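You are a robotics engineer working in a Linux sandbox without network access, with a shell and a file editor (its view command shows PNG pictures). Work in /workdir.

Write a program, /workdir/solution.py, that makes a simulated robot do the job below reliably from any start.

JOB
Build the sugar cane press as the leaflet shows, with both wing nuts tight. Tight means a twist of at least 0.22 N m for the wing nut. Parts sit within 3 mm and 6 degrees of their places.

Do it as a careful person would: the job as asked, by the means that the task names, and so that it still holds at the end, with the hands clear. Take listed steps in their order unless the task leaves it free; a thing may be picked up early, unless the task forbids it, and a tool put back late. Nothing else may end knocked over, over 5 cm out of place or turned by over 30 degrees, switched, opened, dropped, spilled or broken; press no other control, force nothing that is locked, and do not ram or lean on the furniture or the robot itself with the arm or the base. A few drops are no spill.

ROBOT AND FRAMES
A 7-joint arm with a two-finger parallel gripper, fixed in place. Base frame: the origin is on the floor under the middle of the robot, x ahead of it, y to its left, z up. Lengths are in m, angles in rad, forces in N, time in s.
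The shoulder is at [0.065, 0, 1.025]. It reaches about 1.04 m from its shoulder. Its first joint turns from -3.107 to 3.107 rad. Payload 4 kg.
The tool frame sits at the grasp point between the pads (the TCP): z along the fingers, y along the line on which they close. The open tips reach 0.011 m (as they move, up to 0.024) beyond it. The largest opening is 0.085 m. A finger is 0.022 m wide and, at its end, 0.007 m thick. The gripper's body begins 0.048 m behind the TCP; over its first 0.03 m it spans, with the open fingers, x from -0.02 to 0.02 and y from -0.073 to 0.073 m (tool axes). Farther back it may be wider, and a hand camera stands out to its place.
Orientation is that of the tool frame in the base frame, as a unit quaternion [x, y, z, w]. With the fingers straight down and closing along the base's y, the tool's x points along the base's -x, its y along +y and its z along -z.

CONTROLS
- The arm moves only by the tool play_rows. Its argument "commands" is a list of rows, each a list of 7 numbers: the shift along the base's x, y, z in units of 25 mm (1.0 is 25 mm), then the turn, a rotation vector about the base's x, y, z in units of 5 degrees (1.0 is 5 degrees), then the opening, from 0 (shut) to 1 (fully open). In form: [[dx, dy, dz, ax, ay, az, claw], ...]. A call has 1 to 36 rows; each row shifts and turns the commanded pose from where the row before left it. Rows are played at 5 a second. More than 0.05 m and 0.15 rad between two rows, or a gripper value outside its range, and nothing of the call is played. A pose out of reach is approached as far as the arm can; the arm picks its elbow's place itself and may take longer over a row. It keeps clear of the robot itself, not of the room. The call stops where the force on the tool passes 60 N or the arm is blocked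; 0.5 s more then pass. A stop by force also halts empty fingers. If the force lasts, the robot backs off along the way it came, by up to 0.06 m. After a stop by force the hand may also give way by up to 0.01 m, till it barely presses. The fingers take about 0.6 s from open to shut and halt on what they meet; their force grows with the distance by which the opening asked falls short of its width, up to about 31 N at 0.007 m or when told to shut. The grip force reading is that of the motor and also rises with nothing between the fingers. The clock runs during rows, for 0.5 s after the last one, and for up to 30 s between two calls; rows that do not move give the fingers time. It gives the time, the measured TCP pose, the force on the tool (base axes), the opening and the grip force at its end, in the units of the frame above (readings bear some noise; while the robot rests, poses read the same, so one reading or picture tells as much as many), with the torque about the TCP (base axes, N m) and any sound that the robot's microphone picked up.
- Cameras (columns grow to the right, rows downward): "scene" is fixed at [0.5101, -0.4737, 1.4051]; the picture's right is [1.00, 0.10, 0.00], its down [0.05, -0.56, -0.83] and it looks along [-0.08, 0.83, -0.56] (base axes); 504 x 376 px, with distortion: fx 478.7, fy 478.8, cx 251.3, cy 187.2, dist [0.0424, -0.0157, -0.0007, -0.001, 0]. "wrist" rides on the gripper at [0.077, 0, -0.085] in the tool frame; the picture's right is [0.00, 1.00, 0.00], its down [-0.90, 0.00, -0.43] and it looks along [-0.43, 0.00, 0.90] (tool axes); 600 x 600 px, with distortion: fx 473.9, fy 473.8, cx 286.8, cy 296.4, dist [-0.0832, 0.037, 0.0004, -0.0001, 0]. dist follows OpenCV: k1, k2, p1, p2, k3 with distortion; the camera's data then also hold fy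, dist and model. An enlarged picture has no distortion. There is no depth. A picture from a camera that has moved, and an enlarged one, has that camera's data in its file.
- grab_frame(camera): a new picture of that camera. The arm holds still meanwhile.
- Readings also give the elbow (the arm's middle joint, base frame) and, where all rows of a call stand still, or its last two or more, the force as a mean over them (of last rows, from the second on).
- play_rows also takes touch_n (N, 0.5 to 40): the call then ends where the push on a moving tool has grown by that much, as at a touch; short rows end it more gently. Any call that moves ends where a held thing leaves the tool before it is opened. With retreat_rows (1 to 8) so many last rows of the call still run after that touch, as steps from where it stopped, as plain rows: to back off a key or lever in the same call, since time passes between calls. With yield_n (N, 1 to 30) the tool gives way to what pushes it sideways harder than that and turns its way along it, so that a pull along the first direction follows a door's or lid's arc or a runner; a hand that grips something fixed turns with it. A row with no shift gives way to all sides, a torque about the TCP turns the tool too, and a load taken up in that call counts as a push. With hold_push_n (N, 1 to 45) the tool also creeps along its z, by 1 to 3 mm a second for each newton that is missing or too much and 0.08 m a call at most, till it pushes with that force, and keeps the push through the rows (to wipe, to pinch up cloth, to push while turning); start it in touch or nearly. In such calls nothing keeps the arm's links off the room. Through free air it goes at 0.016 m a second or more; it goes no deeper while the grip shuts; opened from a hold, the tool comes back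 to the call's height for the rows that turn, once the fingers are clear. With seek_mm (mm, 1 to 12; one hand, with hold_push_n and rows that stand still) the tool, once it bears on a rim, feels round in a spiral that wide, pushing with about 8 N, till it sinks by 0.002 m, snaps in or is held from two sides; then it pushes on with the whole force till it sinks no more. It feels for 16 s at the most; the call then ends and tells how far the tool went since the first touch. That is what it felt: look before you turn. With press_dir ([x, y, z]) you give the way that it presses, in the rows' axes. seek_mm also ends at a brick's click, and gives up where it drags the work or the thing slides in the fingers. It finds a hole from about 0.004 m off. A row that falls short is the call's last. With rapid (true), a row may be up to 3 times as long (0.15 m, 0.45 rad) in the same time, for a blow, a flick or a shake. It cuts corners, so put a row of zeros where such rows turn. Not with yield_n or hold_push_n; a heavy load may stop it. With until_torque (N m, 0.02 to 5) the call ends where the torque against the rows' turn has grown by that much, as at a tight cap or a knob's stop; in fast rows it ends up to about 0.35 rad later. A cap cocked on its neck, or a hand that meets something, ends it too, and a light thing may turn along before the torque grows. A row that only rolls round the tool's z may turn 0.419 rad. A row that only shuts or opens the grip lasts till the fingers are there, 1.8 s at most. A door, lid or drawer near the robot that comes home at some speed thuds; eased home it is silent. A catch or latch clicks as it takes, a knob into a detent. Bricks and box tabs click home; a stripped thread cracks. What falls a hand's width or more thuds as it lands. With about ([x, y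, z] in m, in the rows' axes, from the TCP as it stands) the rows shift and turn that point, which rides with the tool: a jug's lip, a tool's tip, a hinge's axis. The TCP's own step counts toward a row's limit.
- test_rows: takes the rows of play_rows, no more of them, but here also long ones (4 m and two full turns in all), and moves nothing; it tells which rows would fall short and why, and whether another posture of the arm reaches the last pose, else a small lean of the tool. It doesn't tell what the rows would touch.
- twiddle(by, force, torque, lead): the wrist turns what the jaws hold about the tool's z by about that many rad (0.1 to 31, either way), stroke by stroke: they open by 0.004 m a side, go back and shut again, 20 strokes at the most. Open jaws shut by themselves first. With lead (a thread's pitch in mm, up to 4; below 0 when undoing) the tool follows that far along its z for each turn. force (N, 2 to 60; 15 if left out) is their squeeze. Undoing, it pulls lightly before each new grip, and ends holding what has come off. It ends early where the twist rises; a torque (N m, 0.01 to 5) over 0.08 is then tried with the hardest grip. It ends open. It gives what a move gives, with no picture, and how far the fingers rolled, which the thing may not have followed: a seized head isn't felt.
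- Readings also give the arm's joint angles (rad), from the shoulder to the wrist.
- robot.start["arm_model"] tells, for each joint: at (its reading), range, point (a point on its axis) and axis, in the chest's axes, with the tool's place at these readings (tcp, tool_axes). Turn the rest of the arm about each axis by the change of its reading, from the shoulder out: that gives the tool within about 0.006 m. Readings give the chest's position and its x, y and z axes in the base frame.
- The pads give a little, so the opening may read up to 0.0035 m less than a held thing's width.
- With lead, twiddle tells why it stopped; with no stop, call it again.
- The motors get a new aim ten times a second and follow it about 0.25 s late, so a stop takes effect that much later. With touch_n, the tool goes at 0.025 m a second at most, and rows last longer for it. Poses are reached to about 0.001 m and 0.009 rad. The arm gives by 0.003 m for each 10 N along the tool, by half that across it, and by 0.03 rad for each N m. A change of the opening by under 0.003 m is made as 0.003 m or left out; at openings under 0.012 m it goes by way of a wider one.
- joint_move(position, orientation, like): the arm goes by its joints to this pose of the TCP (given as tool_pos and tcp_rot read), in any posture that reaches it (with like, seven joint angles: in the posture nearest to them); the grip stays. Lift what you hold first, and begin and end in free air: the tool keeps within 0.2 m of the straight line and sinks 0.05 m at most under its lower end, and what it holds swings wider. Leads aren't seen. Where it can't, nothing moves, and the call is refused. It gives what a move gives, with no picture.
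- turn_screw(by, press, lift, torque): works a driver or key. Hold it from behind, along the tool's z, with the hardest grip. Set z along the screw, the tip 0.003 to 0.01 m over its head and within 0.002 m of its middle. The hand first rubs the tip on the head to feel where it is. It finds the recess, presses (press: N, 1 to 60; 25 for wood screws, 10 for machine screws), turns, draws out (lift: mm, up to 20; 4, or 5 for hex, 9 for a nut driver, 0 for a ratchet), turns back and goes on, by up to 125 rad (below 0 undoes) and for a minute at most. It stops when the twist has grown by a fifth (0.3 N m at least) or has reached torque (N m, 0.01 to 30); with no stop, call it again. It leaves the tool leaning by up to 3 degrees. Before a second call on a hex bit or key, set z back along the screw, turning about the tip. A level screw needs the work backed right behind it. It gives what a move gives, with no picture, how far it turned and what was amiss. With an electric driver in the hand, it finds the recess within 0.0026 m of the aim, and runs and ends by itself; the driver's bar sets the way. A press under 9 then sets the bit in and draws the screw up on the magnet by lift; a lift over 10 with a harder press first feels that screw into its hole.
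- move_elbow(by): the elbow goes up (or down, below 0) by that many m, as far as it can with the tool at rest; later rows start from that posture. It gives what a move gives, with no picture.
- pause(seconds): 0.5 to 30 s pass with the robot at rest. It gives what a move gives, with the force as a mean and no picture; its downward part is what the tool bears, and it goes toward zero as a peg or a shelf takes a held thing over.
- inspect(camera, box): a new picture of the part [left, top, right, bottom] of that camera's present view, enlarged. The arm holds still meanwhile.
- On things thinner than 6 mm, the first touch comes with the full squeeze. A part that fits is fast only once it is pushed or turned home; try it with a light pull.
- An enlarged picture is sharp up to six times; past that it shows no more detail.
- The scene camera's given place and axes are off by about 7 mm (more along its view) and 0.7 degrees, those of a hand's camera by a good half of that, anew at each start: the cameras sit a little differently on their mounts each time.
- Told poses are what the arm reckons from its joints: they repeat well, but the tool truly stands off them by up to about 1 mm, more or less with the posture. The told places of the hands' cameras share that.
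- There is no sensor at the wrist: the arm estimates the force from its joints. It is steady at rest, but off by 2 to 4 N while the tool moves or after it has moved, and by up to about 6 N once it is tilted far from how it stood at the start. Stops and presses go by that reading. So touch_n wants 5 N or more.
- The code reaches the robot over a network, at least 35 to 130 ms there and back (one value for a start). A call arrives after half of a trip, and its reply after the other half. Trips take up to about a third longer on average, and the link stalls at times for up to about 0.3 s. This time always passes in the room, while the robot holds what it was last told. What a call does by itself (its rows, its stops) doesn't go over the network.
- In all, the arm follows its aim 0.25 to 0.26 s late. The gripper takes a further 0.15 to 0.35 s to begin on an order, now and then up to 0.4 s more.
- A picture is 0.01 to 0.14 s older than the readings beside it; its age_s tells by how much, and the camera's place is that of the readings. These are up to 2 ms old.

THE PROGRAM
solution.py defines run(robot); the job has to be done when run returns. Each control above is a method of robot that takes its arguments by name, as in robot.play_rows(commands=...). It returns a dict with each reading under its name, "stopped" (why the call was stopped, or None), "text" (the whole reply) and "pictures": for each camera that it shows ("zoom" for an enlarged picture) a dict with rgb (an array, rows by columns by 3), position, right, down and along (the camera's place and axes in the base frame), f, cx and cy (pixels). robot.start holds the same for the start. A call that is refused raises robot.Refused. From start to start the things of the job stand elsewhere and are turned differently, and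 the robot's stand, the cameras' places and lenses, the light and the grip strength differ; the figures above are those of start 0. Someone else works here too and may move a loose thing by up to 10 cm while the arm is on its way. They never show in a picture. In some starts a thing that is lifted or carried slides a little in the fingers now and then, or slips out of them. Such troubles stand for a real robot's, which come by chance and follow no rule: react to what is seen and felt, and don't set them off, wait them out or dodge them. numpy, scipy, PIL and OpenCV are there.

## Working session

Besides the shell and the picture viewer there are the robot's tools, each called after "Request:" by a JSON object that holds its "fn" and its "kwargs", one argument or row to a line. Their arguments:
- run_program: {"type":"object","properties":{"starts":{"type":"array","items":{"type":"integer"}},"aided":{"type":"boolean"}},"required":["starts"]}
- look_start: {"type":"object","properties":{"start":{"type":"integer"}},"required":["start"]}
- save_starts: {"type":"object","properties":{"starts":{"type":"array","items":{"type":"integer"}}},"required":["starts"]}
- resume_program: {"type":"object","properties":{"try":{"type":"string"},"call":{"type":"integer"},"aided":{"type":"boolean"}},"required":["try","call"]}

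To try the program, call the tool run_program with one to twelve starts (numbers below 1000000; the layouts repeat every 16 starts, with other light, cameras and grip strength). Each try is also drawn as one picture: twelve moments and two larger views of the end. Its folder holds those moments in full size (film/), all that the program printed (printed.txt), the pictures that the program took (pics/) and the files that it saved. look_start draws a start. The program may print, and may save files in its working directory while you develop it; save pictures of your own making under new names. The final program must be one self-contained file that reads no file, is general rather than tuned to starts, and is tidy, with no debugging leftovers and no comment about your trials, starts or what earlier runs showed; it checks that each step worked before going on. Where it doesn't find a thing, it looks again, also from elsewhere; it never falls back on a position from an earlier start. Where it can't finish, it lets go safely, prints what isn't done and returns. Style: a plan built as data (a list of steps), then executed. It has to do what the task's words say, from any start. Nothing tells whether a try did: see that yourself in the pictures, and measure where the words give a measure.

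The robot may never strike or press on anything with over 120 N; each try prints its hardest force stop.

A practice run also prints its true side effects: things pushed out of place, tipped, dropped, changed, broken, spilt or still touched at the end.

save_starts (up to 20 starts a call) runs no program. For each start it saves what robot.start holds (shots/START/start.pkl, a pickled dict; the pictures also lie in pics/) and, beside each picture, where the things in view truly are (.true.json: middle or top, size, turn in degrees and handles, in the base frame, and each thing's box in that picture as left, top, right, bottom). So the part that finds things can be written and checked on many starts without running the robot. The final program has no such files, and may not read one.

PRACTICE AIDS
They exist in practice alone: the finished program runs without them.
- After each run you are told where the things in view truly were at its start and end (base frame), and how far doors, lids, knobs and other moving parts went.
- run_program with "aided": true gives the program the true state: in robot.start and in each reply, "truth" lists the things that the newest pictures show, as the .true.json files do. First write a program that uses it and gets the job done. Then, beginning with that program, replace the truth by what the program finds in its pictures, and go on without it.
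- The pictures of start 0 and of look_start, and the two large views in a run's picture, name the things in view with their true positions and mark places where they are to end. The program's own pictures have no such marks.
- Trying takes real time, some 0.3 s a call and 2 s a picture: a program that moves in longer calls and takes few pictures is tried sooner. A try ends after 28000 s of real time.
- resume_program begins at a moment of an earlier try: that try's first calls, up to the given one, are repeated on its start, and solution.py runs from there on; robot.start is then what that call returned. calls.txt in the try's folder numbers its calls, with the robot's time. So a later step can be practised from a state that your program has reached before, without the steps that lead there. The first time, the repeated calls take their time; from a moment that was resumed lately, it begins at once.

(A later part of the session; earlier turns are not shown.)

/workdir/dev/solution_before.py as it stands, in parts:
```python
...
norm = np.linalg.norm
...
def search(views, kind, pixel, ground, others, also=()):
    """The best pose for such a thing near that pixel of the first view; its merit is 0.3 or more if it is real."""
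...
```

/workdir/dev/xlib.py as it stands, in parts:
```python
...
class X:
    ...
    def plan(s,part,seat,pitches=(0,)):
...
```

```bash
cd /workdir && python3 - <<'E'
import re,glob,numpy as np
for f in sorted(glob.glob('runs/041_start*/printed.txt')):
    if '43' in f: continue
    step='';plan=''
    for l in open(f):
        if '==' in l: step=l.split('==')[1].strip()
        if 'plan w' in l: plan=l.split('plan')[1].strip()
        m=re.search(r'c(\d+)\]\s+load (\S+)/(\S+) gap (\S+) shift \[(.*?)\] turn \[(.*?)\]',l)
        if m:
            s,t=np.array(m[5].split(),float),np.array(m[6].split(),float)
            if np.linalg.norm(s)>2.2 or np.linalg.norm(t)>3.5: print(f[14:16],m[1],step[4:],'|',plan[:28],'|',m[2],m[3],m[4],s,t)
E
```

```text
35 305 the right roller | w9.6 play 6.0 lean 0 up None | 0.37 0.43 9.1 [ 1.4  0.6 -2.6] [ 0.  -0.2  1.7]
39 1587 the turning bar | w18.0 play 6.0 lean 0 up Non | 0.28 0.36 18.0 [0.3 1.  0.2] [ 2.9 -3.1 -0.1]
39 1589 the turning bar | w18.0 play 6.0 lean 0 up Non | 0.30 0.34 18.0 [ 0.5 -0.2  0. ] [ 0.6 -4.7 -0.3]
40 591 on the left wing nut | w11.9 play 6.0 lean 8 up 35  | 0.31 0.44 11.6 [ 0.8  0.7 -0.8] [-1.3  3.6 -0.3]
41 343 the back roller | w9.6 play 6.0 lean 8 up 0 1. | 0.23 0.27 9.1 [ 0.6 -0.3 -2.3] [-0.1 -0.5 -0.8]
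41 386 the back roller | w9.6 play 6.0 lean 7 up 0 1. | 0.23 0.26 9.1 [ 0.9 -0.6 -2.1] [-0.  -0.8 -0.3]
41 408 the back roller | w9.6 play 6.0 lean 7 up 0 2. | 0.24 0.28 9.1 [ 1.  -0.4 -2.7] [-0.4 -0.9 -1.8]
41 452 the back roller | w9.6 play 6.0 lean 8 up 0 1. | 0.23 0.27 9.5 [ 1.  -0.6 -2.2] [-0.2 -0.5 -0.5]
41 475 the back roller | w9.6 play 6.0 lean 7 up 0 1. | 0.23 0.27 9.5 [ 0.7 -0.6 -2.3] [-0.2 -0.6 -0.8]
41 499 the back roller | w9.6 play 6.0 lean 8 up 0 1. | 0.24 0.28 9.1 [ 1.4 -0.5 -2.5] [-0.6 -0.5 -2.1]
41 719 the back roller | w9.6 play 6.0 lean 7 up 0 1. | 0.23 0.27 9.5 [ 0.9 -0.8 -2.2] [-0.2 -0.7 -0.8]
41 742 the back roller | w9.6 play 6.0 lean 7 up 0 1. | 0.24 0.27 9.5 [ 1.1 -0.9 -2.3] [-0.5 -0.6 -2.2]
41 766 the back roller | w9.6 play 6.0 lean 7 up 0 1. | 0.23 0.26 9.1 [ 0.6 -0.4 -2.7] [-0.4 -0.7 -2.2]
41 808 the back roller | w9.6 play 6.0 lean 8 up 0 1. | 0.24 0.28 9.5 [ 1.5 -0.5 -1.8] [-0.3 -0.5 -1.7]
41 852 the back roller | w9.6 play 6.0 lean 7 up 0 1. | 0.24 0.28 9.1 [ 0.5 -0.5 -2.9] [-0.5 -1.2 -2.1]
41 874 the back roller | w9.6 play 6.0 lean 8 up 0 1. | 0.23 0.26 9.5 [ 1.1 -0.9 -2.2] [ 0.  -0.4 -0.9]
41 920 the back roller | w9.6 play 6.0 lean 8 up 0 1. | 0.25 0.28 9.1 [ 1.2 -1.1 -2. ] [-0.3 -0.7 -3.4]
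41 1120 the back roller | w9.6 play 6.0 lean 8 up 0 1. | 0.23 0.27 9.1 [ 1.3 -1.1 -1.6] [ 0.1 -0.5 -1.4]
41 1187 the back roller | w9.6 play 6.0 lean 8 up 0 1. | 0.26 0.30 9.1 [ 1.3 -1.  -1.7] [-0.4 -0.2 -2. ]
41 1341 the back roller | w9.6 play 6.0 lean 8 up 0 1. | 0.29 0.33 9.5 [ 1.1 -0.8 -2.4] [-0.1 -0.6 -1.8]
41 1363 the back roller | w9.6 play 6.0 lean 8 up 0 1. | 0.29 0.32 9.5 [ 0.6 -0.9 -2.2] [-0.3 -0.6 -2. ]
41 1406 the back roller | w9.6 play 6.0 lean 8 up 0 1. | 0.29 0.33 9.5 [ 1.6 -0.4 -2.3] [-0.2 -0.5 -1.8]
42 623 on the right wing nut | w20.7 play 6.0 lean 6 up 98  | 0.21 0.24 19.6 [-0.7  0.9  0.1] [-2.9 -1.2  1.8]
42 650 on the right wing nut | w11.9 play 6.0 lean 8 up 35  | 0.33 0.44 12.0 [ 0.5  0.4 -0.8] [-3.3  0.9 -2.7]
44 767 the left roller | w9.6 play 6.0 lean 0 up None | 0.30 0.34 9.3 [ 0.8  0.9 -1.9] [ 0.3 -0.4  1.9]
45 210 the back roller | w9.6 play 6.0 lean 0 up None | 0.40 0.47 9.7 [ 1.3  0.7 -2.3] [ 0.4 -0.   1.5]
45 298 the right roller | w9.6 play 6.0 lean 0 up None | 0.23 0.27 9.7 [-11.8  -0.6  -4.1] [  1.1 -12.9  -0.3]
45 307 the right roller | w9.6 play 6.0 lean 0 up None | 0.23 0.39 9.1 [14.5 -0.1  1.8] [ 0.2 15.6 -0.7]
45 903 the turning bar | w18.0 play 6.0 lean 0 up Non | 0.15 0.20 18.1 [0.5 0.7 0.4] [ 0.3 -3.6  0.3]
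```

```bash
cd /workdir && ls src dev runs | head -150 && wc -l src/* && cp -r src src_v3 2>/dev/null; cat src/00_head.py src/10_geometry.py src/20_shapes.py
```

```text
dev:
b1.py
b2.py
board0.py
build.py
c1.py
cam0.pkl
dims.py
dims2.py
ed.py
env.py
f1.py
f2.py
f3.py
f4.py
found16.pkl
found17.pkl
found18.pkl
found19.pkl
found20.pkl
found21.pkl
found22.pkl
found23.pkl
found24.pkl
found25.pkl
found26.pkl
found27.pkl
found28.pkl
found29.pkl
found30.pkl
found31.pkl
hand.py
leaf0.py
lib0.py
lib1.py
log.py
mont.py
p1.py
p2.py
p3.py
p4.py
p5.py
p6.py
prep16.pkl
prep17.pkl
prep18.pkl
prep19.pkl
prep20.pkl
prep21.pkl
prep22.pkl
prep23.pkl
prep24.pkl
prep25.pkl
prep26.pkl
prep27.pkl
prep28.pkl
prep29.pkl
prep30.pkl
prep31.pkl
r1.py
rec.py
recl.py
s1.py
s2.py
shapes0.py
solution_before.py
stuck17.pkl
stuck31.pkl
t1.py
t2.py
t3.py
t4.py
t5.py
t6.py
t7.py
t8.py
tools.py
x1.py
x2.py
x3.py
x4.py
xlib.py

runs:
002_start0
003_start0
004_start0
005_start0
006_start0
007_start0
009_start0
010_start6
011_start6
012_start6
013_start6
014_start6
015_start6
016_start6
017_start6
018_start6
019_start6
020_start6
021_start16
022_start17
022_start18
022_start19
022_start20
022_start21
022_start22
022_start23
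022_start24
023_start25
023_start26
023_start27
023_start28
023_start29
023_start30
023_start31
024_start3
025_start3
026_start3
027_start3
028_start3
029_start3
030_start3
031_start3
032_start3
033_start3
034_start3
035_start3
036_start3
037_start32
037_start33
037_start34
037_start36
038_start36
039_start0
040_start0
041_start35
041_start37
041_start38
041_start39
041_start40
041_start41
041_start42
041_start43
041_start44
041_start45
041_start46
041_start47
   13 src/00_head.py
  247 src/10_geometry.py
   81 src/20_shapes.py
  189 src/30_vision.py
  140 src/40_arm.py
  100 src/50_bench.py
  233 src/55_grips.py
  472 src/60_scout.py
  169 src/70_handler.py
  274 src/80_builder.py
 1918 total
"""Builds the sugar cane press as its leaflet shows."""
from collections import Counter
from contextlib import contextmanager, suppress
from functools import cached_property, lru_cache
from heapq import heapify, heappop, heappush
from itertools import product
from typing import NamedTuple

import cv2
import numpy as np
from scipy.optimize import least_squares
from scipy.spatial.transform import Rotation

# ---------------------------------------------------------------- geometry
MM = 0.001
DEG = np.pi / 180
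EYE = np.eye(3)
UP = EYE[2]
DOWN = np.diag([-1.0, 1.0, -1.0])
inv = np.linalg.inv
norm = np.linalg.norm


def rot(vector):
    return cv2.Rodrigues(np.array(vector, float))[0]


def rx(angle):
    return rot([angle, 0, 0])


def ry(angle):
    return rot([0, angle, 0])


def rz(angle):
    return rot([0, 0, angle])


def rotvec(R):
    return Rotation.from_matrix(R[:3, :3]).as_rotvec()


def pose(t=(0, 0, 0), R=EYE):
    T = np.eye(4)
    T[:3, :3], T[:3, 3] = R, t
    return T


def apply(T, points):
    return np.asarray(points, float) @ T[:3, :3].T + T[:3, 3]


def apply_each(poses, points):
    return points @ poses[:, :3, :3].transpose(0, 2, 1) + poses[:, None, :3, 3]


def shifted(T, by):
    return pose(T[:3, 3] + by, T[:3, :3])


def turned(T, R, about):
    return pose(R @ (T[:3, 3] - about) + about, R @ T[:3, :3])


def unit(v):
    return v / np.maximum(norm(v, axis=-1, keepdims=True), 1e-12)


def wrap(angle, period=2 * np.pi):
    return (angle + period / 2) % period - period / 2


def yaw_of(T):
    return np.arctan2(T[1, 0] - T[0, 1], T[0, 0] + T[1, 1])


def tilt_of(T):
    return np.arccos(np.clip(T[2, 2], -1, 1))


def between(a, b):
    return np.arccos(np.clip(a @ b, -1, 1))


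def swing(a, b, most=np.pi):
    """The shortest rotation that takes direction a to direction b, or toward it by that much at most."""
    return rot(unit(np.cross(a, b)) * min(between(a, b), most))


def circle(r, x=0.0, y=0.0, n=40):
    a = np.arange(n) * 2 * np.pi / n
    return np.c_[x + r * np.cos(a), y + r * np.sin(a)]


def rect(w, h, x=0.0, y=0.0):
    return np.array([[-w, -h], [w, -h], [w, h], [-w, h]]) / 2 + [x, y]


def along_loop(loop, step):
    """Points about a step apart on a closed line, and the line's direction at each."""
    ends = np.roll(loop, -1, 0)
    counts = np.maximum(1, np.round(norm(ends - loop, axis=1) / step + 0.0137)).astype(int)
    side = np.repeat(np.arange(len(loop)), counts)
    share = np.concatenate([(np.arange(n) + 0.5) / n for n in counts])[:, None]
    return loop[side] + share * (ends - loop)[side], unit(ends - loop)[side]


class Solid:
    """A body made from a flat figure. Given in mm, kept in m."""

    def __init__(self, loops, low, high, frame):
        self.loops = [np.array(loop, float) * MM for loop in loops]
        self.low, self.high = np.array(low) * MM, np.array(high) * MM
        self.frame = pose(frame[:3, 3] * MM, frame[:3, :3])
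        self.into = inv(self.frame)

    @cached_property
    def field(self):
        corner = self.loops[0].min(0)
        cell = max(np.ptp(self.loops[0], axis=0).max() / 400, 0.08 * MM)
        corner = corner - 30 * cell
        size = ((self.loops[0].max(0) - corner) / cell).astype(int) + 30
        mask = np.zeros(size[::-1], np.uint8)
        cv2.fillPoly(mask, [np.round((p - corner) / cell * 16).astype(np.int32) for p in self.loops], 1, shift=4)
        signed = cv2.distanceTransform(1 - mask, cv2.DIST_L2, 5) - cv2.distanceTransform(mask, cv2.DIST_L2, 5)
        return corner, cell, size, (signed + mask * 1.5) * cell

    def flat_distance(self, u, v):
        corner, cell, size, signed = self.field
        u, v = (u - corner[0]) / cell + 0.5, (v - corner[1]) / cell + 0.5
        i, j = np.clip(u, 0, size[0] - 1), np.clip(v, 0, size[1] - 1)
        inner = signed[j.astype(int), i.astype(int)]
        return np.maximum(inner, 0.7 * inner) + cell * np.hypot(u - i, v - j)

    def hides(self, points, eye):
        """Which of the points are out of sight of the eye because of this body."""
        p = apply(self.into, points)
        ray = unit(apply(self.into, eye) - p)
        ray[np.abs(ray) < 1e-9] = 1e-9
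        a, b = (self.low - p) / ray, (self.high - p) / ray
        enter, leave = np.maximum(np.minimum(a, b).max(1), 0.4 * MM), np.maximum(a, b).min(1)
        hidden = leave > enter
        if hidden.any():
            t = enter[hidden, None] + (leave - enter)[hidden, None] * np.linspace(0.1, 0.99, 14) ** 1.7
            hidden[hidden] = self.distance(p[hidden, None] + t[..., None] * ray[hidden, None]).min(1) < -0.1 * MM
        return hidden


class Slab(Solid):
    """An outline with holes, drawn out along z."""

    def __init__(self, outline, z0, z1, holes=(), frame=pose()):
        outline = np.array(outline, float)
        super().__init__([outline, *holes], [*outline.min(0), z0], [*outline.max(0), z1], frame)

    def distance(self, p):
        side = self.flat_distance(p[..., 0], p[..., 1])
        end = np.maximum(self.low[2] - p[..., 2], p[..., 2] - self.high[2])
        return np.where((side > 0) & (end > 0), np.hypot(side, end), np.maximum(side, end))

    def edges(self, step):
        z0, z1 = self.low[2], self.high[2]
        n = max(1, round((z1 - z0) / step + 0.0137))
        for loop in self.loops:
            p, t = along_loop(loop, step)
            for z in (z0, z1):
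                yield np.c_[p, np.full(len(p), z)], np.c_[t, np.zeros(len(p))]
            if len(loop) < 16:
                z = z0 + (np.arange(n) + 0.5) / n * (z1 - z0)
                yield np.c_[np.repeat(loop, n, 0), np.tile(z, len(loop))], np.tile(UP, (n * len(loop), 1))

    def limbs(self, eye, step):
        return []


class Lathe(Solid):
    """A profile of (radius, z) points, spun about z."""

    def __init__(self, profile, frame=pose()):
        self.profile = np.array(profile, float)
        r, z = self.profile.T
        figure = np.c_[np.where(r == 0, -3, r), z]
        super().__init__([figure], [-r.max(), -r.max(), z.min()], [r.max(), r.max(), z.max()], frame)
        self.profile *= MM

    def distance(self, p):
        return self.flat_distance(np.hypot(p[..., 0], p[..., 1]), p[..., 2])

    def edges(self, step):
        for r, z in self.profile[self.profile[:, 0] > 0]:
            c = circle(1, n=max(16, round(2 * np.pi * r / step)))
            yield np.c_[c * r, np.full(len(c), z)], np.c_[-c[:, 1], c[:, 0], np.zeros(len(c))]

    def limbs(self, eye, step):
        """The outlines of the round sides, which shift with the eye."""
        for (r0, z0), (r1, z1) in zip(self.profile, self.profile[1:]):
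            if r0 == r1 and z1 > z0 and norm(eye[:2]) > 1.5 * r0:
                n = max(2, round((z1 - z0) / step + 0.0137))
                z = z0 + (np.arange(n) + 0.5) / n * (z1 - z0)
                for side in (1, -1):
                    a = np.arctan2(eye[1], eye[0]) + side * np.arccos(r0 / norm(eye[:2]))
                    yield np.c_[np.full(n, r0 * np.cos(a)), np.full(n, r0 * np.sin(a)), z], np.tile(UP, (n, 1))


def box(x0, x1, y0, y1, z0, z1):
    return Slab(rect(x1 - x0, y1 - y0, (x0 + x1) / 2, (y0 + y1) / 2), z0, z1)


class Shape:
    """Solids that make up one rigid part."""

    def __init__(self, solids, step, folds=1):
        self.solids, self.step, self.folds = solids, step * MM, folds
        self.points, self.tangents = self.gather(lambda s: s.edges(self.step))
        self.low, self.high = self.points.min(0), self.points.max(0)
        self.middle = (self.low + self.high) / 2
        self.radius = norm(self.points - self.middle, axis=1).max()

    def gather(self, lines_of):
        lines = [(apply(s.frame, p), t @ s.frame[:3, :3].T) for s in self.solids for p, t in lines_of(s)]
        return [np.concatenate([np.zeros((0, 3))] + [line[k] for line in lines]) for k in (0, 1)]

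    def lines(self, eye):
        p, t = self.gather(lambda s: s.limbs(apply(s.into, eye), self.step))
        return np.r_[self.points, p], np.r_[self.tangents, t]

    def distance(self, points):
        return np.min([s.distance(apply(s.into, points)) for s in self.solids], 0)

    def hides(self, points, eye):
        hidden = np.zeros(len(points), bool)
        for s in self.solids:
            hidden[~hidden] = s.hides(points[~hidden], eye)
        return hidden


class Thing:
    """A shape at a place."""

    def __init__(self, kind, T, shape=None):
        self.kind, self.T, self.shape = kind, T, shape or SHAPES[kind]
        self.score, self.merit = 0.0, 1.0

    @property
    def middle(self):
        return apply(self.T, self.shape.middle)

    @property
    def points(self):
        return apply(self.T, self.shape.points)

    def distance(self, points):
        return self.shape.distance(apply(inv(self.T), points))

    def hides(self, points, eye):
        into = inv(self.T)
        return self.shape.hides(apply(into, points), apply(into, eye))


# ---------------------------------------------------------------- the kit and the hand (mm)
KING, LEFT, RIGHT = (0, 15.55), (-31.11, -15.55), (31.11, -15.55)
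AXLES, STUDS = (KING, LEFT, RIGHT), ((-92, 0), (92, 0))


def gear_outline():
    angles = (np.arange(16)[:, None] * 22.5 + [-7.7, -2.45, 2.45, 7.7]).ravel() * DEG
    return np.tile([19, 24.35, 24.35, 19], 16)[:, None] * np.c_[np.cos(angles), np.sin(angles)]


def plate_outline():
    half = [(106, 15), (52, 15), (52, 34), (-52, 34), (-52, 15), (-106, 15)]
    return half + [(-x, -y) for x, y in half]


def peg(x, y, *profile):
    return Lathe([(0, profile[0][1]), *profile, (0, profile[-1][1])], pose([x, y, 0]))


WING = [(7.1, 2.3), (12, 4), (19, 14), (17.9, 21.6), (12, 21.6), (6.6, 11.9)]
BORES = [circle(10.8, *at) for at in AXLES]
SHAPES = {
    "base": Shape([box(-125, 125, -62, 62, 0, 7.9), Slab(rect(223.4, 111.8), 7.9, 32.4, [rect(131.8, 100)]),
                   Slab(rect(131.8, 100), 7.9, 28.6, BORES), box(-11, 11, -82, -56, 24, 31)]
                  + [peg(*at, (9.5, 32.4), (9.5, 99.2), (3.9, 99.5), (3.9, 124.5), (3, 125.7)) for at in STUDS], 3),
    "bush": Shape([Lathe([(7.3, 0), (9.2, 0), (10.4, 1.2), (10.4, 11.6), (15, 11.6), (15, 19.6), (8.85, 19.6),
                          (7.3, 18.1)])], 1.5, 0),
    "roller": Shape([peg(0, 0, (5.5, 0), (7, 1.5), (7, 18.2), (20.5, 18.2), (20.5, 77.9), (7, 77.9), (7, 98.8)),
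                     Slab(rect(9.4, 9.4), 99.8, 127.7)], 2, 4),
    "plate": Shape([Slab(plate_outline(), 0, 12, BORES + [circle(4.63, *at, 20) for at in STUDS])], 3),
    "nut": Shape([Lathe([(4.3, 0), (8.45, 0), (8.45, 11.9), (4.3, 11.9)])]
                 + [Slab(WING, -1.65, 1.65, frame=pose(R=rz(a) @ rx(np.pi / 2))) for a in (0, np.pi)], 1.2, 2),
    "gear": Shape([Slab(gear_outline(), 0, 12, [rect(10.23, 10.23)])], 1.5, 4),
    "bar": Shape([box(-124, 124, -8.8, 8.8, 20, 30), peg(0, 0, (13, 0), (13, 20))]
                 + [peg(x, 0, (10.9, 30), (10.9, 65), (6, 70)) for x in (-113, 113)], 3, 2),
    "board": Shape([box(-430, 430, -170, 170, -12, 0)], 8, 2),
    "leaflet": Shape([Slab(rect(420, 304, 0, 152), -3, 0, frame=pose(R=rx(61 * DEG))), box(-210, 210, 8, 175, 0, 2)], 8),
    "holders": Shape([Slab(rect(32.4, 192, -200, -20), 0, 20, [circle(7.4, -200, y, 20) for y in (-100, -20, 60)]),
                      box(-86, -74, -131, -99, 0, 20), box(74, 86, -131, -99, 0, 20), box(-74, 74, -99, -91, 0, 8),
                      box(190, 350, 101, 129, 0, 8)], 4),
}


def fingertip(gap):
    """How far the tips reach beyond the TCP at this opening."""
    return np.interp(gap, [0.013, 0.030, 0.047, 0.068, 0.085], [0.0243, 0.0237, 0.022, 0.0173, 0.011])


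def hand_boxes(gap):
    """The hand in the tool frame, as boxes: four for the fingers, two for their links, then the knuckles and the rest."""
    g, tip = gap / 2 / MM, fingertip(gap) / MM
    right = [(-11, 11, g, g + 7.5, tip - 38, tip), (-8, 8, g + 7.5, g + 14, tip - 40, tip - 7),
             (-14, 14, g, g + 31, tip - 60, tip - 39)]
    pairs = [b for x0, x1, y0, y1, z0, z1 in right for b in ((x0, x1, y0, y1, z0, z1), (x0, x1, -y1, -y0, z0, z1))]
    return pairs + [(-20, 20, -73, 73, -106, tip - 59), (-56, -32, -16, 16, -124, -87), (66, 100, -20, 20, -140, -87),
                    (30, 79, -45, 45, -172, -140), (-42, 42, -42, 42, -350, -106)]


@lru_cache(None)
def hand_shape(gap_mm):
    """What the fingers hide from the hand camera."""
    return Shape([box(*(np.array(b) + [-1, 1, -0.3, 0.3, -1, 1])) for b in hand_boxes(gap_mm * MM)[:6]], 50)


@lru_cache(None)
def hand_points(gap_mm, coarse=1):
    """Points on the hand's skin, and the room that each one needs."""
    points, room = [], []
    for n, limits in enumerate(hand_boxes(gap_mm * MM)):
        step = coarse * (4.5 if n < 4 else 9 if n < 6 else 16)
        axes = [np.linspace(a, b, int((b - a) / step) + 2) for a, b in np.reshape(limits, (3, 2))]
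        grid = np.stack(np.meshgrid(*axes, indexing="ij"), -1)
        if n == 6:
            grid[..., 1] *= np.interp(limits[5] - grid[..., 2], [0, 30], [31 + gap_mm / 2, 66 + gap_mm / 12]) / 73
        skin = np.ones(grid.shape[:3], bool)
        skin[1:-1, 1:-1, 1:-1] = False
        points.append(grid[skin] * MM)
        room.append(np.full(skin.sum(), 0 if n < 4 else 3 * MM if n < 6 else 7 * MM))
    return np.concatenate(points), np.concatenate(room)
```

```bash
cd /workdir && cat src/30_vision.py src/40_arm.py
```

```text
# ---------------------------------------------------------------- fitting shapes to pictures
GREY, GREENISH, GREEN, WOOD, RED, BRASS = range(6)
BOARD_CHROMA = (-0.33, -0.19)


def chroma(rgb):
    """Red and blue relative to green, and brightness, all as logarithms."""
    image = np.log(cv2.GaussianBlur(rgb.astype(np.float32), (0, 0), 1.0) + 6)
    return image[..., 0] - image[..., 1], image[..., 2] - image[..., 1], image.mean(-1)


class Camera:
    """How a camera truly sits, relative to its told place, and its colour cast."""

    def __init__(self):
        self.error, self.cast = pose(), np.zeros(2)

    def balance(self, view):
        red, blue, _ = chroma(view.rgb)
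        green = np.maximum(red, blue) < -0.07
        if green.mean() > 0.05:
            self.cast = np.array([np.median(red[green]), np.median(blue[green])]) - BOARD_CHROMA


class View:
    """One picture without distortion, and the hand as it stood in it."""

    def __init__(self, picture, camera, hand=None):
        self.rgb, self.camera, self.hand = picture["rgb"], camera, hand
        self.f, self.centre = picture["f"], np.array([picture["cx"], picture["cy"]])
        axes = Rotation.from_matrix(np.c_[picture["right"], picture["down"], picture["along"]])
        self.told = pose(picture["position"], axes.as_matrix())
        self.levels = {}

    @property
    def T(self):
        return self.told @ self.camera.error

    @property
    def eye(self):
        return self.T[:3, 3]

    @cached_property
    def colours(self):
        red, blue = np.array(chroma(self.rgb)[:2]) - self.camera.cast[:, None, None]
        tests = [(blue < -0.55) & (-blue > 2.3 * red + 0.1) & (red > -0.2), (red > 0.2) & (blue > -0.45 * red),
                 (red > 0.08) & (blue < -0.12), (red < -0.25) & (blue < -0.07), np.maximum(red, blue) < -0.07]
        return np.select(tests, [BRASS, RED, WOOD, GREEN, GREENISH], GREY).astype(np.uint8)

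    def covered(self, pixels, things, z):
        """Which of these pixels show one of the things, none of which lies under height z."""
        points, hit = self.on_plane(pixels, z), np.zeros(len(pixels), bool)
        for thing in things:
            hit[~hit] = thing.hides(points[~hit], self.eye)
        return hit

    def project(self, points):
        p = apply(inv(self.T), points)
        return self.f * p[..., :2] / np.maximum(p[..., 2:], 1e-3) + self.centre

    def on_plane(self, pixels, z):
        T = self.T
        flat = (np.asarray(pixels, float) - self.centre) / self.f
        ray = flat @ T[:3, :2].T + T[:3, 2]
        return T[:3, 3] + ray * (z - T[2, 3]) / np.minimum(ray[..., 2:], -1e-3)

    def shows(self, pixels, margin=3):
        return ((pixels > margin) & (pixels < np.array(self.rgb.shape[1::-1]) - 1 - margin)).all(-1)

    def pixel_size(self, point):
        return max(apply(inv(self.T), point)[2], 0.02) / self.f

    def slopes(self, shrink):
        """The picture's colour slopes along x and y at about that coarseness, and the coarseness used."""
        shrink = 2 ** (max(0, round(2 * np.log2(shrink))) / 2)
        if shrink not in self.levels:
            image = np.log(self.rgb.astype(np.float32) + 25)
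            image = cv2.GaussianBlur(image, (0, 0), max(1.0, 0.8 * shrink))
            image = cv2.warpAffine(image, np.eye(2, 3) / shrink, [int(n / shrink) for n in image.shape[1::-1]])
            self.levels[shrink] = [cv2.Sobel(image, -1, *d, scale=1 / 8) for d in ((1, 0), (0, 1))]
        return *self.levels[shrink], shrink

    def edges_of(self, thing, others=()):
        """Points and directions, in the thing's frame, of those of its edges that this picture shows."""
        eye = self.eye
        own_eye = apply(inv(thing.T), eye)
        p, t = thing.shape.lines(own_eye)
        keep = self.shows(self.project(apply(thing.T, p))) & (np.abs((t * unit(p - own_eye)).sum(1)) < 0.94)
        for other in [thing, self.hand, *others]:
            if other is not None and keep.any():
                keep[keep] = ~other.hides(apply(thing.T, p[keep]), eye)
        return p[keep], t[keep]

    def normals(self, points, tangents):
        pixels = self.project(points)
        along = unit(self.project(points + 0.1 * MM * tangents) - pixels)
        return pixels, np.c_[-along[:, 1], along[:, 0]]


def edge_strength(gx, gy, nx, ny):
    """From 0 to 1: how clear an edge across the direction (nx, ny) is."""
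    across, along = norm(gx * nx + gy * ny, axis=-1), norm(gy * nx - gx * ny, axis=-1)
    clear = np.maximum(across - 1.3 * along - 0.004, 0)
    return clear / (clear + 0.025), across


class Trace:
    """The edges that a picture has near the edges of a thing."""
    STEPS = np.arange(-9, 9.1, 0.5)

    def __init__(self, view, thing, reach, others):
        self.view, self.thing = view, thing
        self.points, tangents = view.edges_of(thing, others)
        gx, gy, self.shrink = view.slopes(reach / 7 / view.pixel_size(thing.middle))
        self.pixels, self.normal = view.normals(apply(thing.T, self.points), tangents @ thing.T[:3, :3].T)
        if len(self.points):
            line = (self.pixels[:, None] / self.shrink + self.STEPS[:, None] * self.normal[:, None]).astype(np.float32)
            gx, gy = (cv2.remap(g, line, None, cv2.INTER_LINEAR) for g in (gx, gy))
            strength, s = edge_strength(gx, gy, self.normal[:, :1, None], self.normal[:, 1:, None])
            before, here, after = s[:, :-2], s[:, 1:-1], s[:, 2:]
            self.strength = strength[:, 1:-1] * ((here >= before) & (here > after))
            self.offset = self.STEPS[1:-1] + 0.25 * (after - before) / np.maximum(2 * here - before - after, 1e-9)

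    def match(self, spread):
        """For each point: the distance to its best edge, that edge's weight, and the distance's slope."""
        T = self.view.T
        p = apply(inv(T) @ self.thing.T, self.points)
        flat = p[:, :2] / p[:, 2:]
        moved = ((self.view.f * flat + self.view.centre - self.pixels) * self.normal).sum(1) / self.shrink
        gaps = self.offset - moved[:, None]
        weights = self.strength * np.exp(-0.5 * np.minimum((gaps / spread) ** 2, 50))
        rows, best = np.arange(len(p)), weights.argmax(1)
        slope = np.c_[self.normal, -(self.normal * flat).sum(1)] * self.view.f / self.shrink / p[:, 2:]
        return gaps[rows, best], weights[rows, best], slope @ T[:3, :3].T


FREE = (0.02, 0.02, 0.02, 0.5, 0.5, 0.5)
LEVEL = (0.02, 0.02, 0.02, 1e-5, 1e-5, 0.5)
SINGLE_VIEW = (0.02, 0.02, 1e-5, 0.5, 0.5, 0.5)
STEADY = (0.02, 0.02, 1e-6, 0.02, 0.02, 0.5)
HELD = (0.25 * MM, 0.25 * MM, 0.25 * MM, 0.01, 0.01, 0.02)
SEATED = (0.02, 0.02, 1e-6, 0.01, 0.01, 0.5)
ON_STUD = (0.2 * MM, 0.2 * MM, 0.02, 1e-3, 1e-3, 0.5)
RESTING = (0.02, 0.02, 1e-6, 1e-5, 1e-5, 0.5)


def fit(thing, views, reaches, others=(), sure=FREE, slips=()):
    """Moves the thing till its edges lie on those of the pictures, and scores the match from 0 to 1.

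    reaches: how far off it may be in each round, in mm; sure: how far its shift and turn may stray;
    slips: further ways in which it may have moved, each a shift and a turn.
    """
    start = Thing(thing.kind, thing.T, thing.shape)
    stiffness = inv(np.diag(np.square(sure)) + sum(np.outer(slip, slip) for slip in slips))
    for reach in reaches:
        traces = [t for t in (Trace(v, thing, reach * MM, others) for v in views) if len(t.points)]
        for spread in (5, 3.5, 2.5, 1.8, 1.3, 1.0):
            H, g = stiffness.copy(), stiffness @ np.r_[start.middle - thing.middle, rotvec(start.T @ inv(thing.T))]
            for trace in traces:
                gap, weight, push = trace.match(spread)
                J = np.c_[push, np.cross(apply(thing.T, trace.points) - thing.middle, push)]
                H += (J.T * weight) @ J / spread ** 2
                g += J.T @ (weight * gap) / spread ** 2
            H += 1e-3 * np.trace((H - stiffness)[:3, :3]) * np.diag(np.repeat([1, thing.shape.radius ** 2], 3))
            if thing.shape.folds == 0:
                H[3:, 3:] += 1e12 * np.outer(thing.T[:3, 2], thing.T[:3, 2])
            step = np.linalg.solve(H, g)
            thing.T = shifted(turned(thing.T, rot(step[3:]), thing.middle), step[:3])
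    thing.score = np.concatenate([np.zeros(10)] + [t.match(1.2)[1] for t in traces]).mean()
    return thing


def calibrate(camera, thing, views):
    """Finds the camera's true seat from pictures of one level thing, and puts the thing where they agree."""
    marks = apply(pose(thing.shape.middle), thing.shape.radius / 2 * np.r_[EYE[:2], -EYE[:2]])
    seen = [(v.told, inv(v.T) @ fit(Thing(thing.kind, thing.T), [v], (14, 7, 3, 1.5)).T) for v in views]
    level = pose(thing.T[:3, 3], rz(yaw_of(thing.T)))

    def poses(x):
        return pose(x[:3], rot(x[3:6])), level @ pose(x[6:9], rz(x[9]))

    def misfit(x):
        error, T = poses(x)
        gaps = [(apply(told @ error @ own, marks) - apply(T, marks)).ravel() / (1 * MM) for told, own in seen]
        return np.concatenate(gaps + [x[:3] / (5 * MM), x[3:6] / (0.3 * DEG)])

    camera.error, thing.T = poses(least_squares(misfit, np.zeros(10), loss="soft_l1", x_scale=0.01).x)


# ---------------------------------------------------------------- the arm
UPPER_ARM, FOREARM, WRIST = 0.4208, 0.3143, 0.3095
NEAREST, FARTHEST = 0.26, 0.722
OPEN = 0.085
# To keep off the mast on the stand's left: turns of the first joint, and the least lean of the upper arm at each.
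MAST = (0.85, 1.15, 1.45, 1.7), (-0.3, 0.42, 0.55, 0.72)


class Trouble(Exception):
    """A step did not work out."""


class Arm:
    """Moves the tool, takes pictures and keeps the latest readings."""

    def __init__(self, robot):
        self.robot, self.state, self.asked_gap = robot, robot.start, OPEN
        points = np.array(robot.start["arm_model"]["point"]) + robot.start["chest position"]
        self.shoulder = np.r_[points[0, :2], points[1, 2]]
        self.lens = robot.start["pictures"]["wrist"]
        self.camera = Camera()
        self.mount = inv(self.T) @ View(self.lens, self.camera).told

    @property
    def T(self):
        return pose(self.state["tool_pos"], Rotation.from_quat(self.state["tcp_rot"]).as_matrix())

    @property
    def gap(self):
        return self.state["finger_gap"]

    @property
    def q(self):
        return np.array(self.state["joint angles"])

    def wrist(self, T):
        return T[:3, 3] - WRIST * T[:3, 2] - self.shoulder

    def joints(self, T):
        """The joint angles for this pose with the elbow up."""
        w = self.wrist(T)
        q1 = np.arctan2(w[1], w[0])
        q4 = np.arccos(np.clip((w @ w - UPPER_ARM ** 2 - FOREARM ** 2) / (2 * UPPER_ARM * FOREARM), -1, 1))
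        q2 = np.arctan2(norm(w[:2]), w[2]) - np.arctan2(FOREARM * np.sin(q4), UPPER_ARM + FOREARM * np.cos(q4))
        M = (rz(q1) @ ry(q2 + q4)).T @ T[:3, :3]
        q5, q6, q7 = -np.arctan2(M[1, 2], M[0, 2]), tilt_of(M), wrap(np.pi - np.arctan2(M[2, 1], -M[2, 0]))
        return np.array([q1, q2, 0, q4, q5, q6, q7])

    def reaches(self, T):
        q = self.joints(T)
        return (NEAREST <= norm(self.wrist(T)) <= FARTHEST and q[1] > np.interp(q[0], *MAST) - 0.01
                and abs(q[4]) < 1.9 and 0.24 < q[5] < 1.95 and abs(q[6]) < 2.9)

    def within_reach(self, T):
        """The pose, drawn toward the robot or away from it as far as need be."""
        w = self.wrist(T)
        low, high = np.sqrt(np.maximum(np.array([NEAREST + MM, FARTHEST - MM]) ** 2 - w[2] ** 2, 0.04))
        elbow = ry(np.interp(np.arctan2(w[1], w[0]), *MAST)) @ UP * UPPER_ARM
        low = max(low, elbow[0] + np.sqrt(max(FOREARM ** 2 - (w[2] - elbow[2]) ** 2, 0)))
        return shifted(T, np.r_[unit(w[:2]) * np.clip(norm(w[:2]), low, high) - w[:2], 0])

    def leaning(self, T, point, rise):
        """The pose, leant outward about the point if that is needed to reach it and that much above it."""
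        for _ in range(2):
            w = self.wrist(T) + UP * rise
            lean = np.clip((norm(w) - FARTHEST + MM) / WRIST, 0, 3 * DEG)
            T = turned(T, rot(unit(np.cross(w, UP)) * lean), point)
        return T

    def ask(self, control, **arguments):
        try:
            return getattr(self.robot, control)(**arguments)
        except self.robot.Refused as refusal:
            raise Trouble(f"the robot refused to {control} ({refusal})") from refusal

    def call(self, control, **arguments):
        self.state = self.ask(control, **arguments)
        return self.state["stopped"]

    def rows(self, poses, step, turn):
        rows, last = [], self.T
        for T in poses:
            shift, spin = T[:3, 3] - last[:3, 3], rotvec(T @ inv(last))
            n = int(np.ceil(max(norm(shift) / step, norm(spin) / turn, 1e-6)))
            rows += [[*(shift / n / 0.025), *(spin / n / (5 * DEG)), self.asked_gap / OPEN]] * n
            last = T
        return np.array(rows).tolist()

    def follow(self, *poses, step=0.04, turn=0.14, **options):
        """Goes through the poses in straight lines; tells why it was stopped, if it was.

        A careful move that ends pressing on something eases off again.
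        """
        rows = self.rows(poses, step, turn)
        for i in range(0, len(rows), 36):
            if self.call("play_rows", commands=rows[i:i + 36], **options):
                return self.state["stopped"]
        short = self.T[:3, 3] - poses[-1][:3, 3]
        if "touch_n" in options and norm(short) > 1.2 * MM:
            self.call("play_rows", commands=self.rows([shifted(self.T, short * (1 - 0.4 * MM / norm(short)))], step, turn))
        return None

    def jump(self, T):
        """Goes by the joints, which also brings the elbow back up; tells whether it could."""
        try:
            return not self.call("joint_move", position=T[:3, 3].tolist(), like=self.joints(T).tolist(),
                                 orientation=Rotation.from_matrix(T[:3, :3]).as_quat().tolist())
        except Trouble:
            return False

    def roll(self, angle, step, **options):
        """Turns the tool about its own axis; tells why it was stopped, if it was."""
        n = int(np.ceil(abs(angle) / step + 1e-9))
        row = [0, 0, 0, *(self.T[:3, 2] * angle / n / (5 * DEG)).tolist(), self.asked_gap / OPEN]
        return self.call("play_rows", commands=[row] * n, **options)

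    def seek(self):
        """Feels round for a hole under the held part, and pushes it in."""
        self.call("play_rows", commands=[[0, 0, 0, 0, 0, 0, self.asked_gap / OPEN]] * 3,
                  hold_push_n=11, seek_mm=4, press_dir=[0, 0, -1])

    def grip(self, gap):
        self.asked_gap = float(np.clip(gap, 0, OPEN))
        self.call("play_rows", commands=[[0, 0, 0, 0, 0, 0, self.asked_gap / OPEN]])

    def look(self, point=None, radius=0.0):
        """A picture from the hand camera: the whole view, or enlarged round a point."""
        lens, size = self.lens, np.array(self.lens["rgb"].shape[1::-1])
        half, middle = size.min() / 2, size / 2
        if point is not None:
            p = apply(inv(self.T @ self.mount @ self.camera.error), point)
            flat = p[:2] / max(p[2], 0.02)
            r2 = min(flat @ flat, 1.0)
            half = np.clip(lens["f"] * radius / max(p[2], 0.02), size.min() / 12, half)
            middle = lens["f"] * flat * (1 + lens["dist"][0] * r2 + lens["dist"][1] * r2 * r2) + [lens["cx"], lens["cy"]]
            middle = np.clip(middle, half, size - half)
        reply = self.ask("inspect", camera="wrist", box=[*(middle - half).tolist(), *(middle + half).tolist()])
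        return View(reply["pictures"]["zoom"], self.camera, Thing("hand", self.T, hand_shape(round(self.gap / MM))))
```

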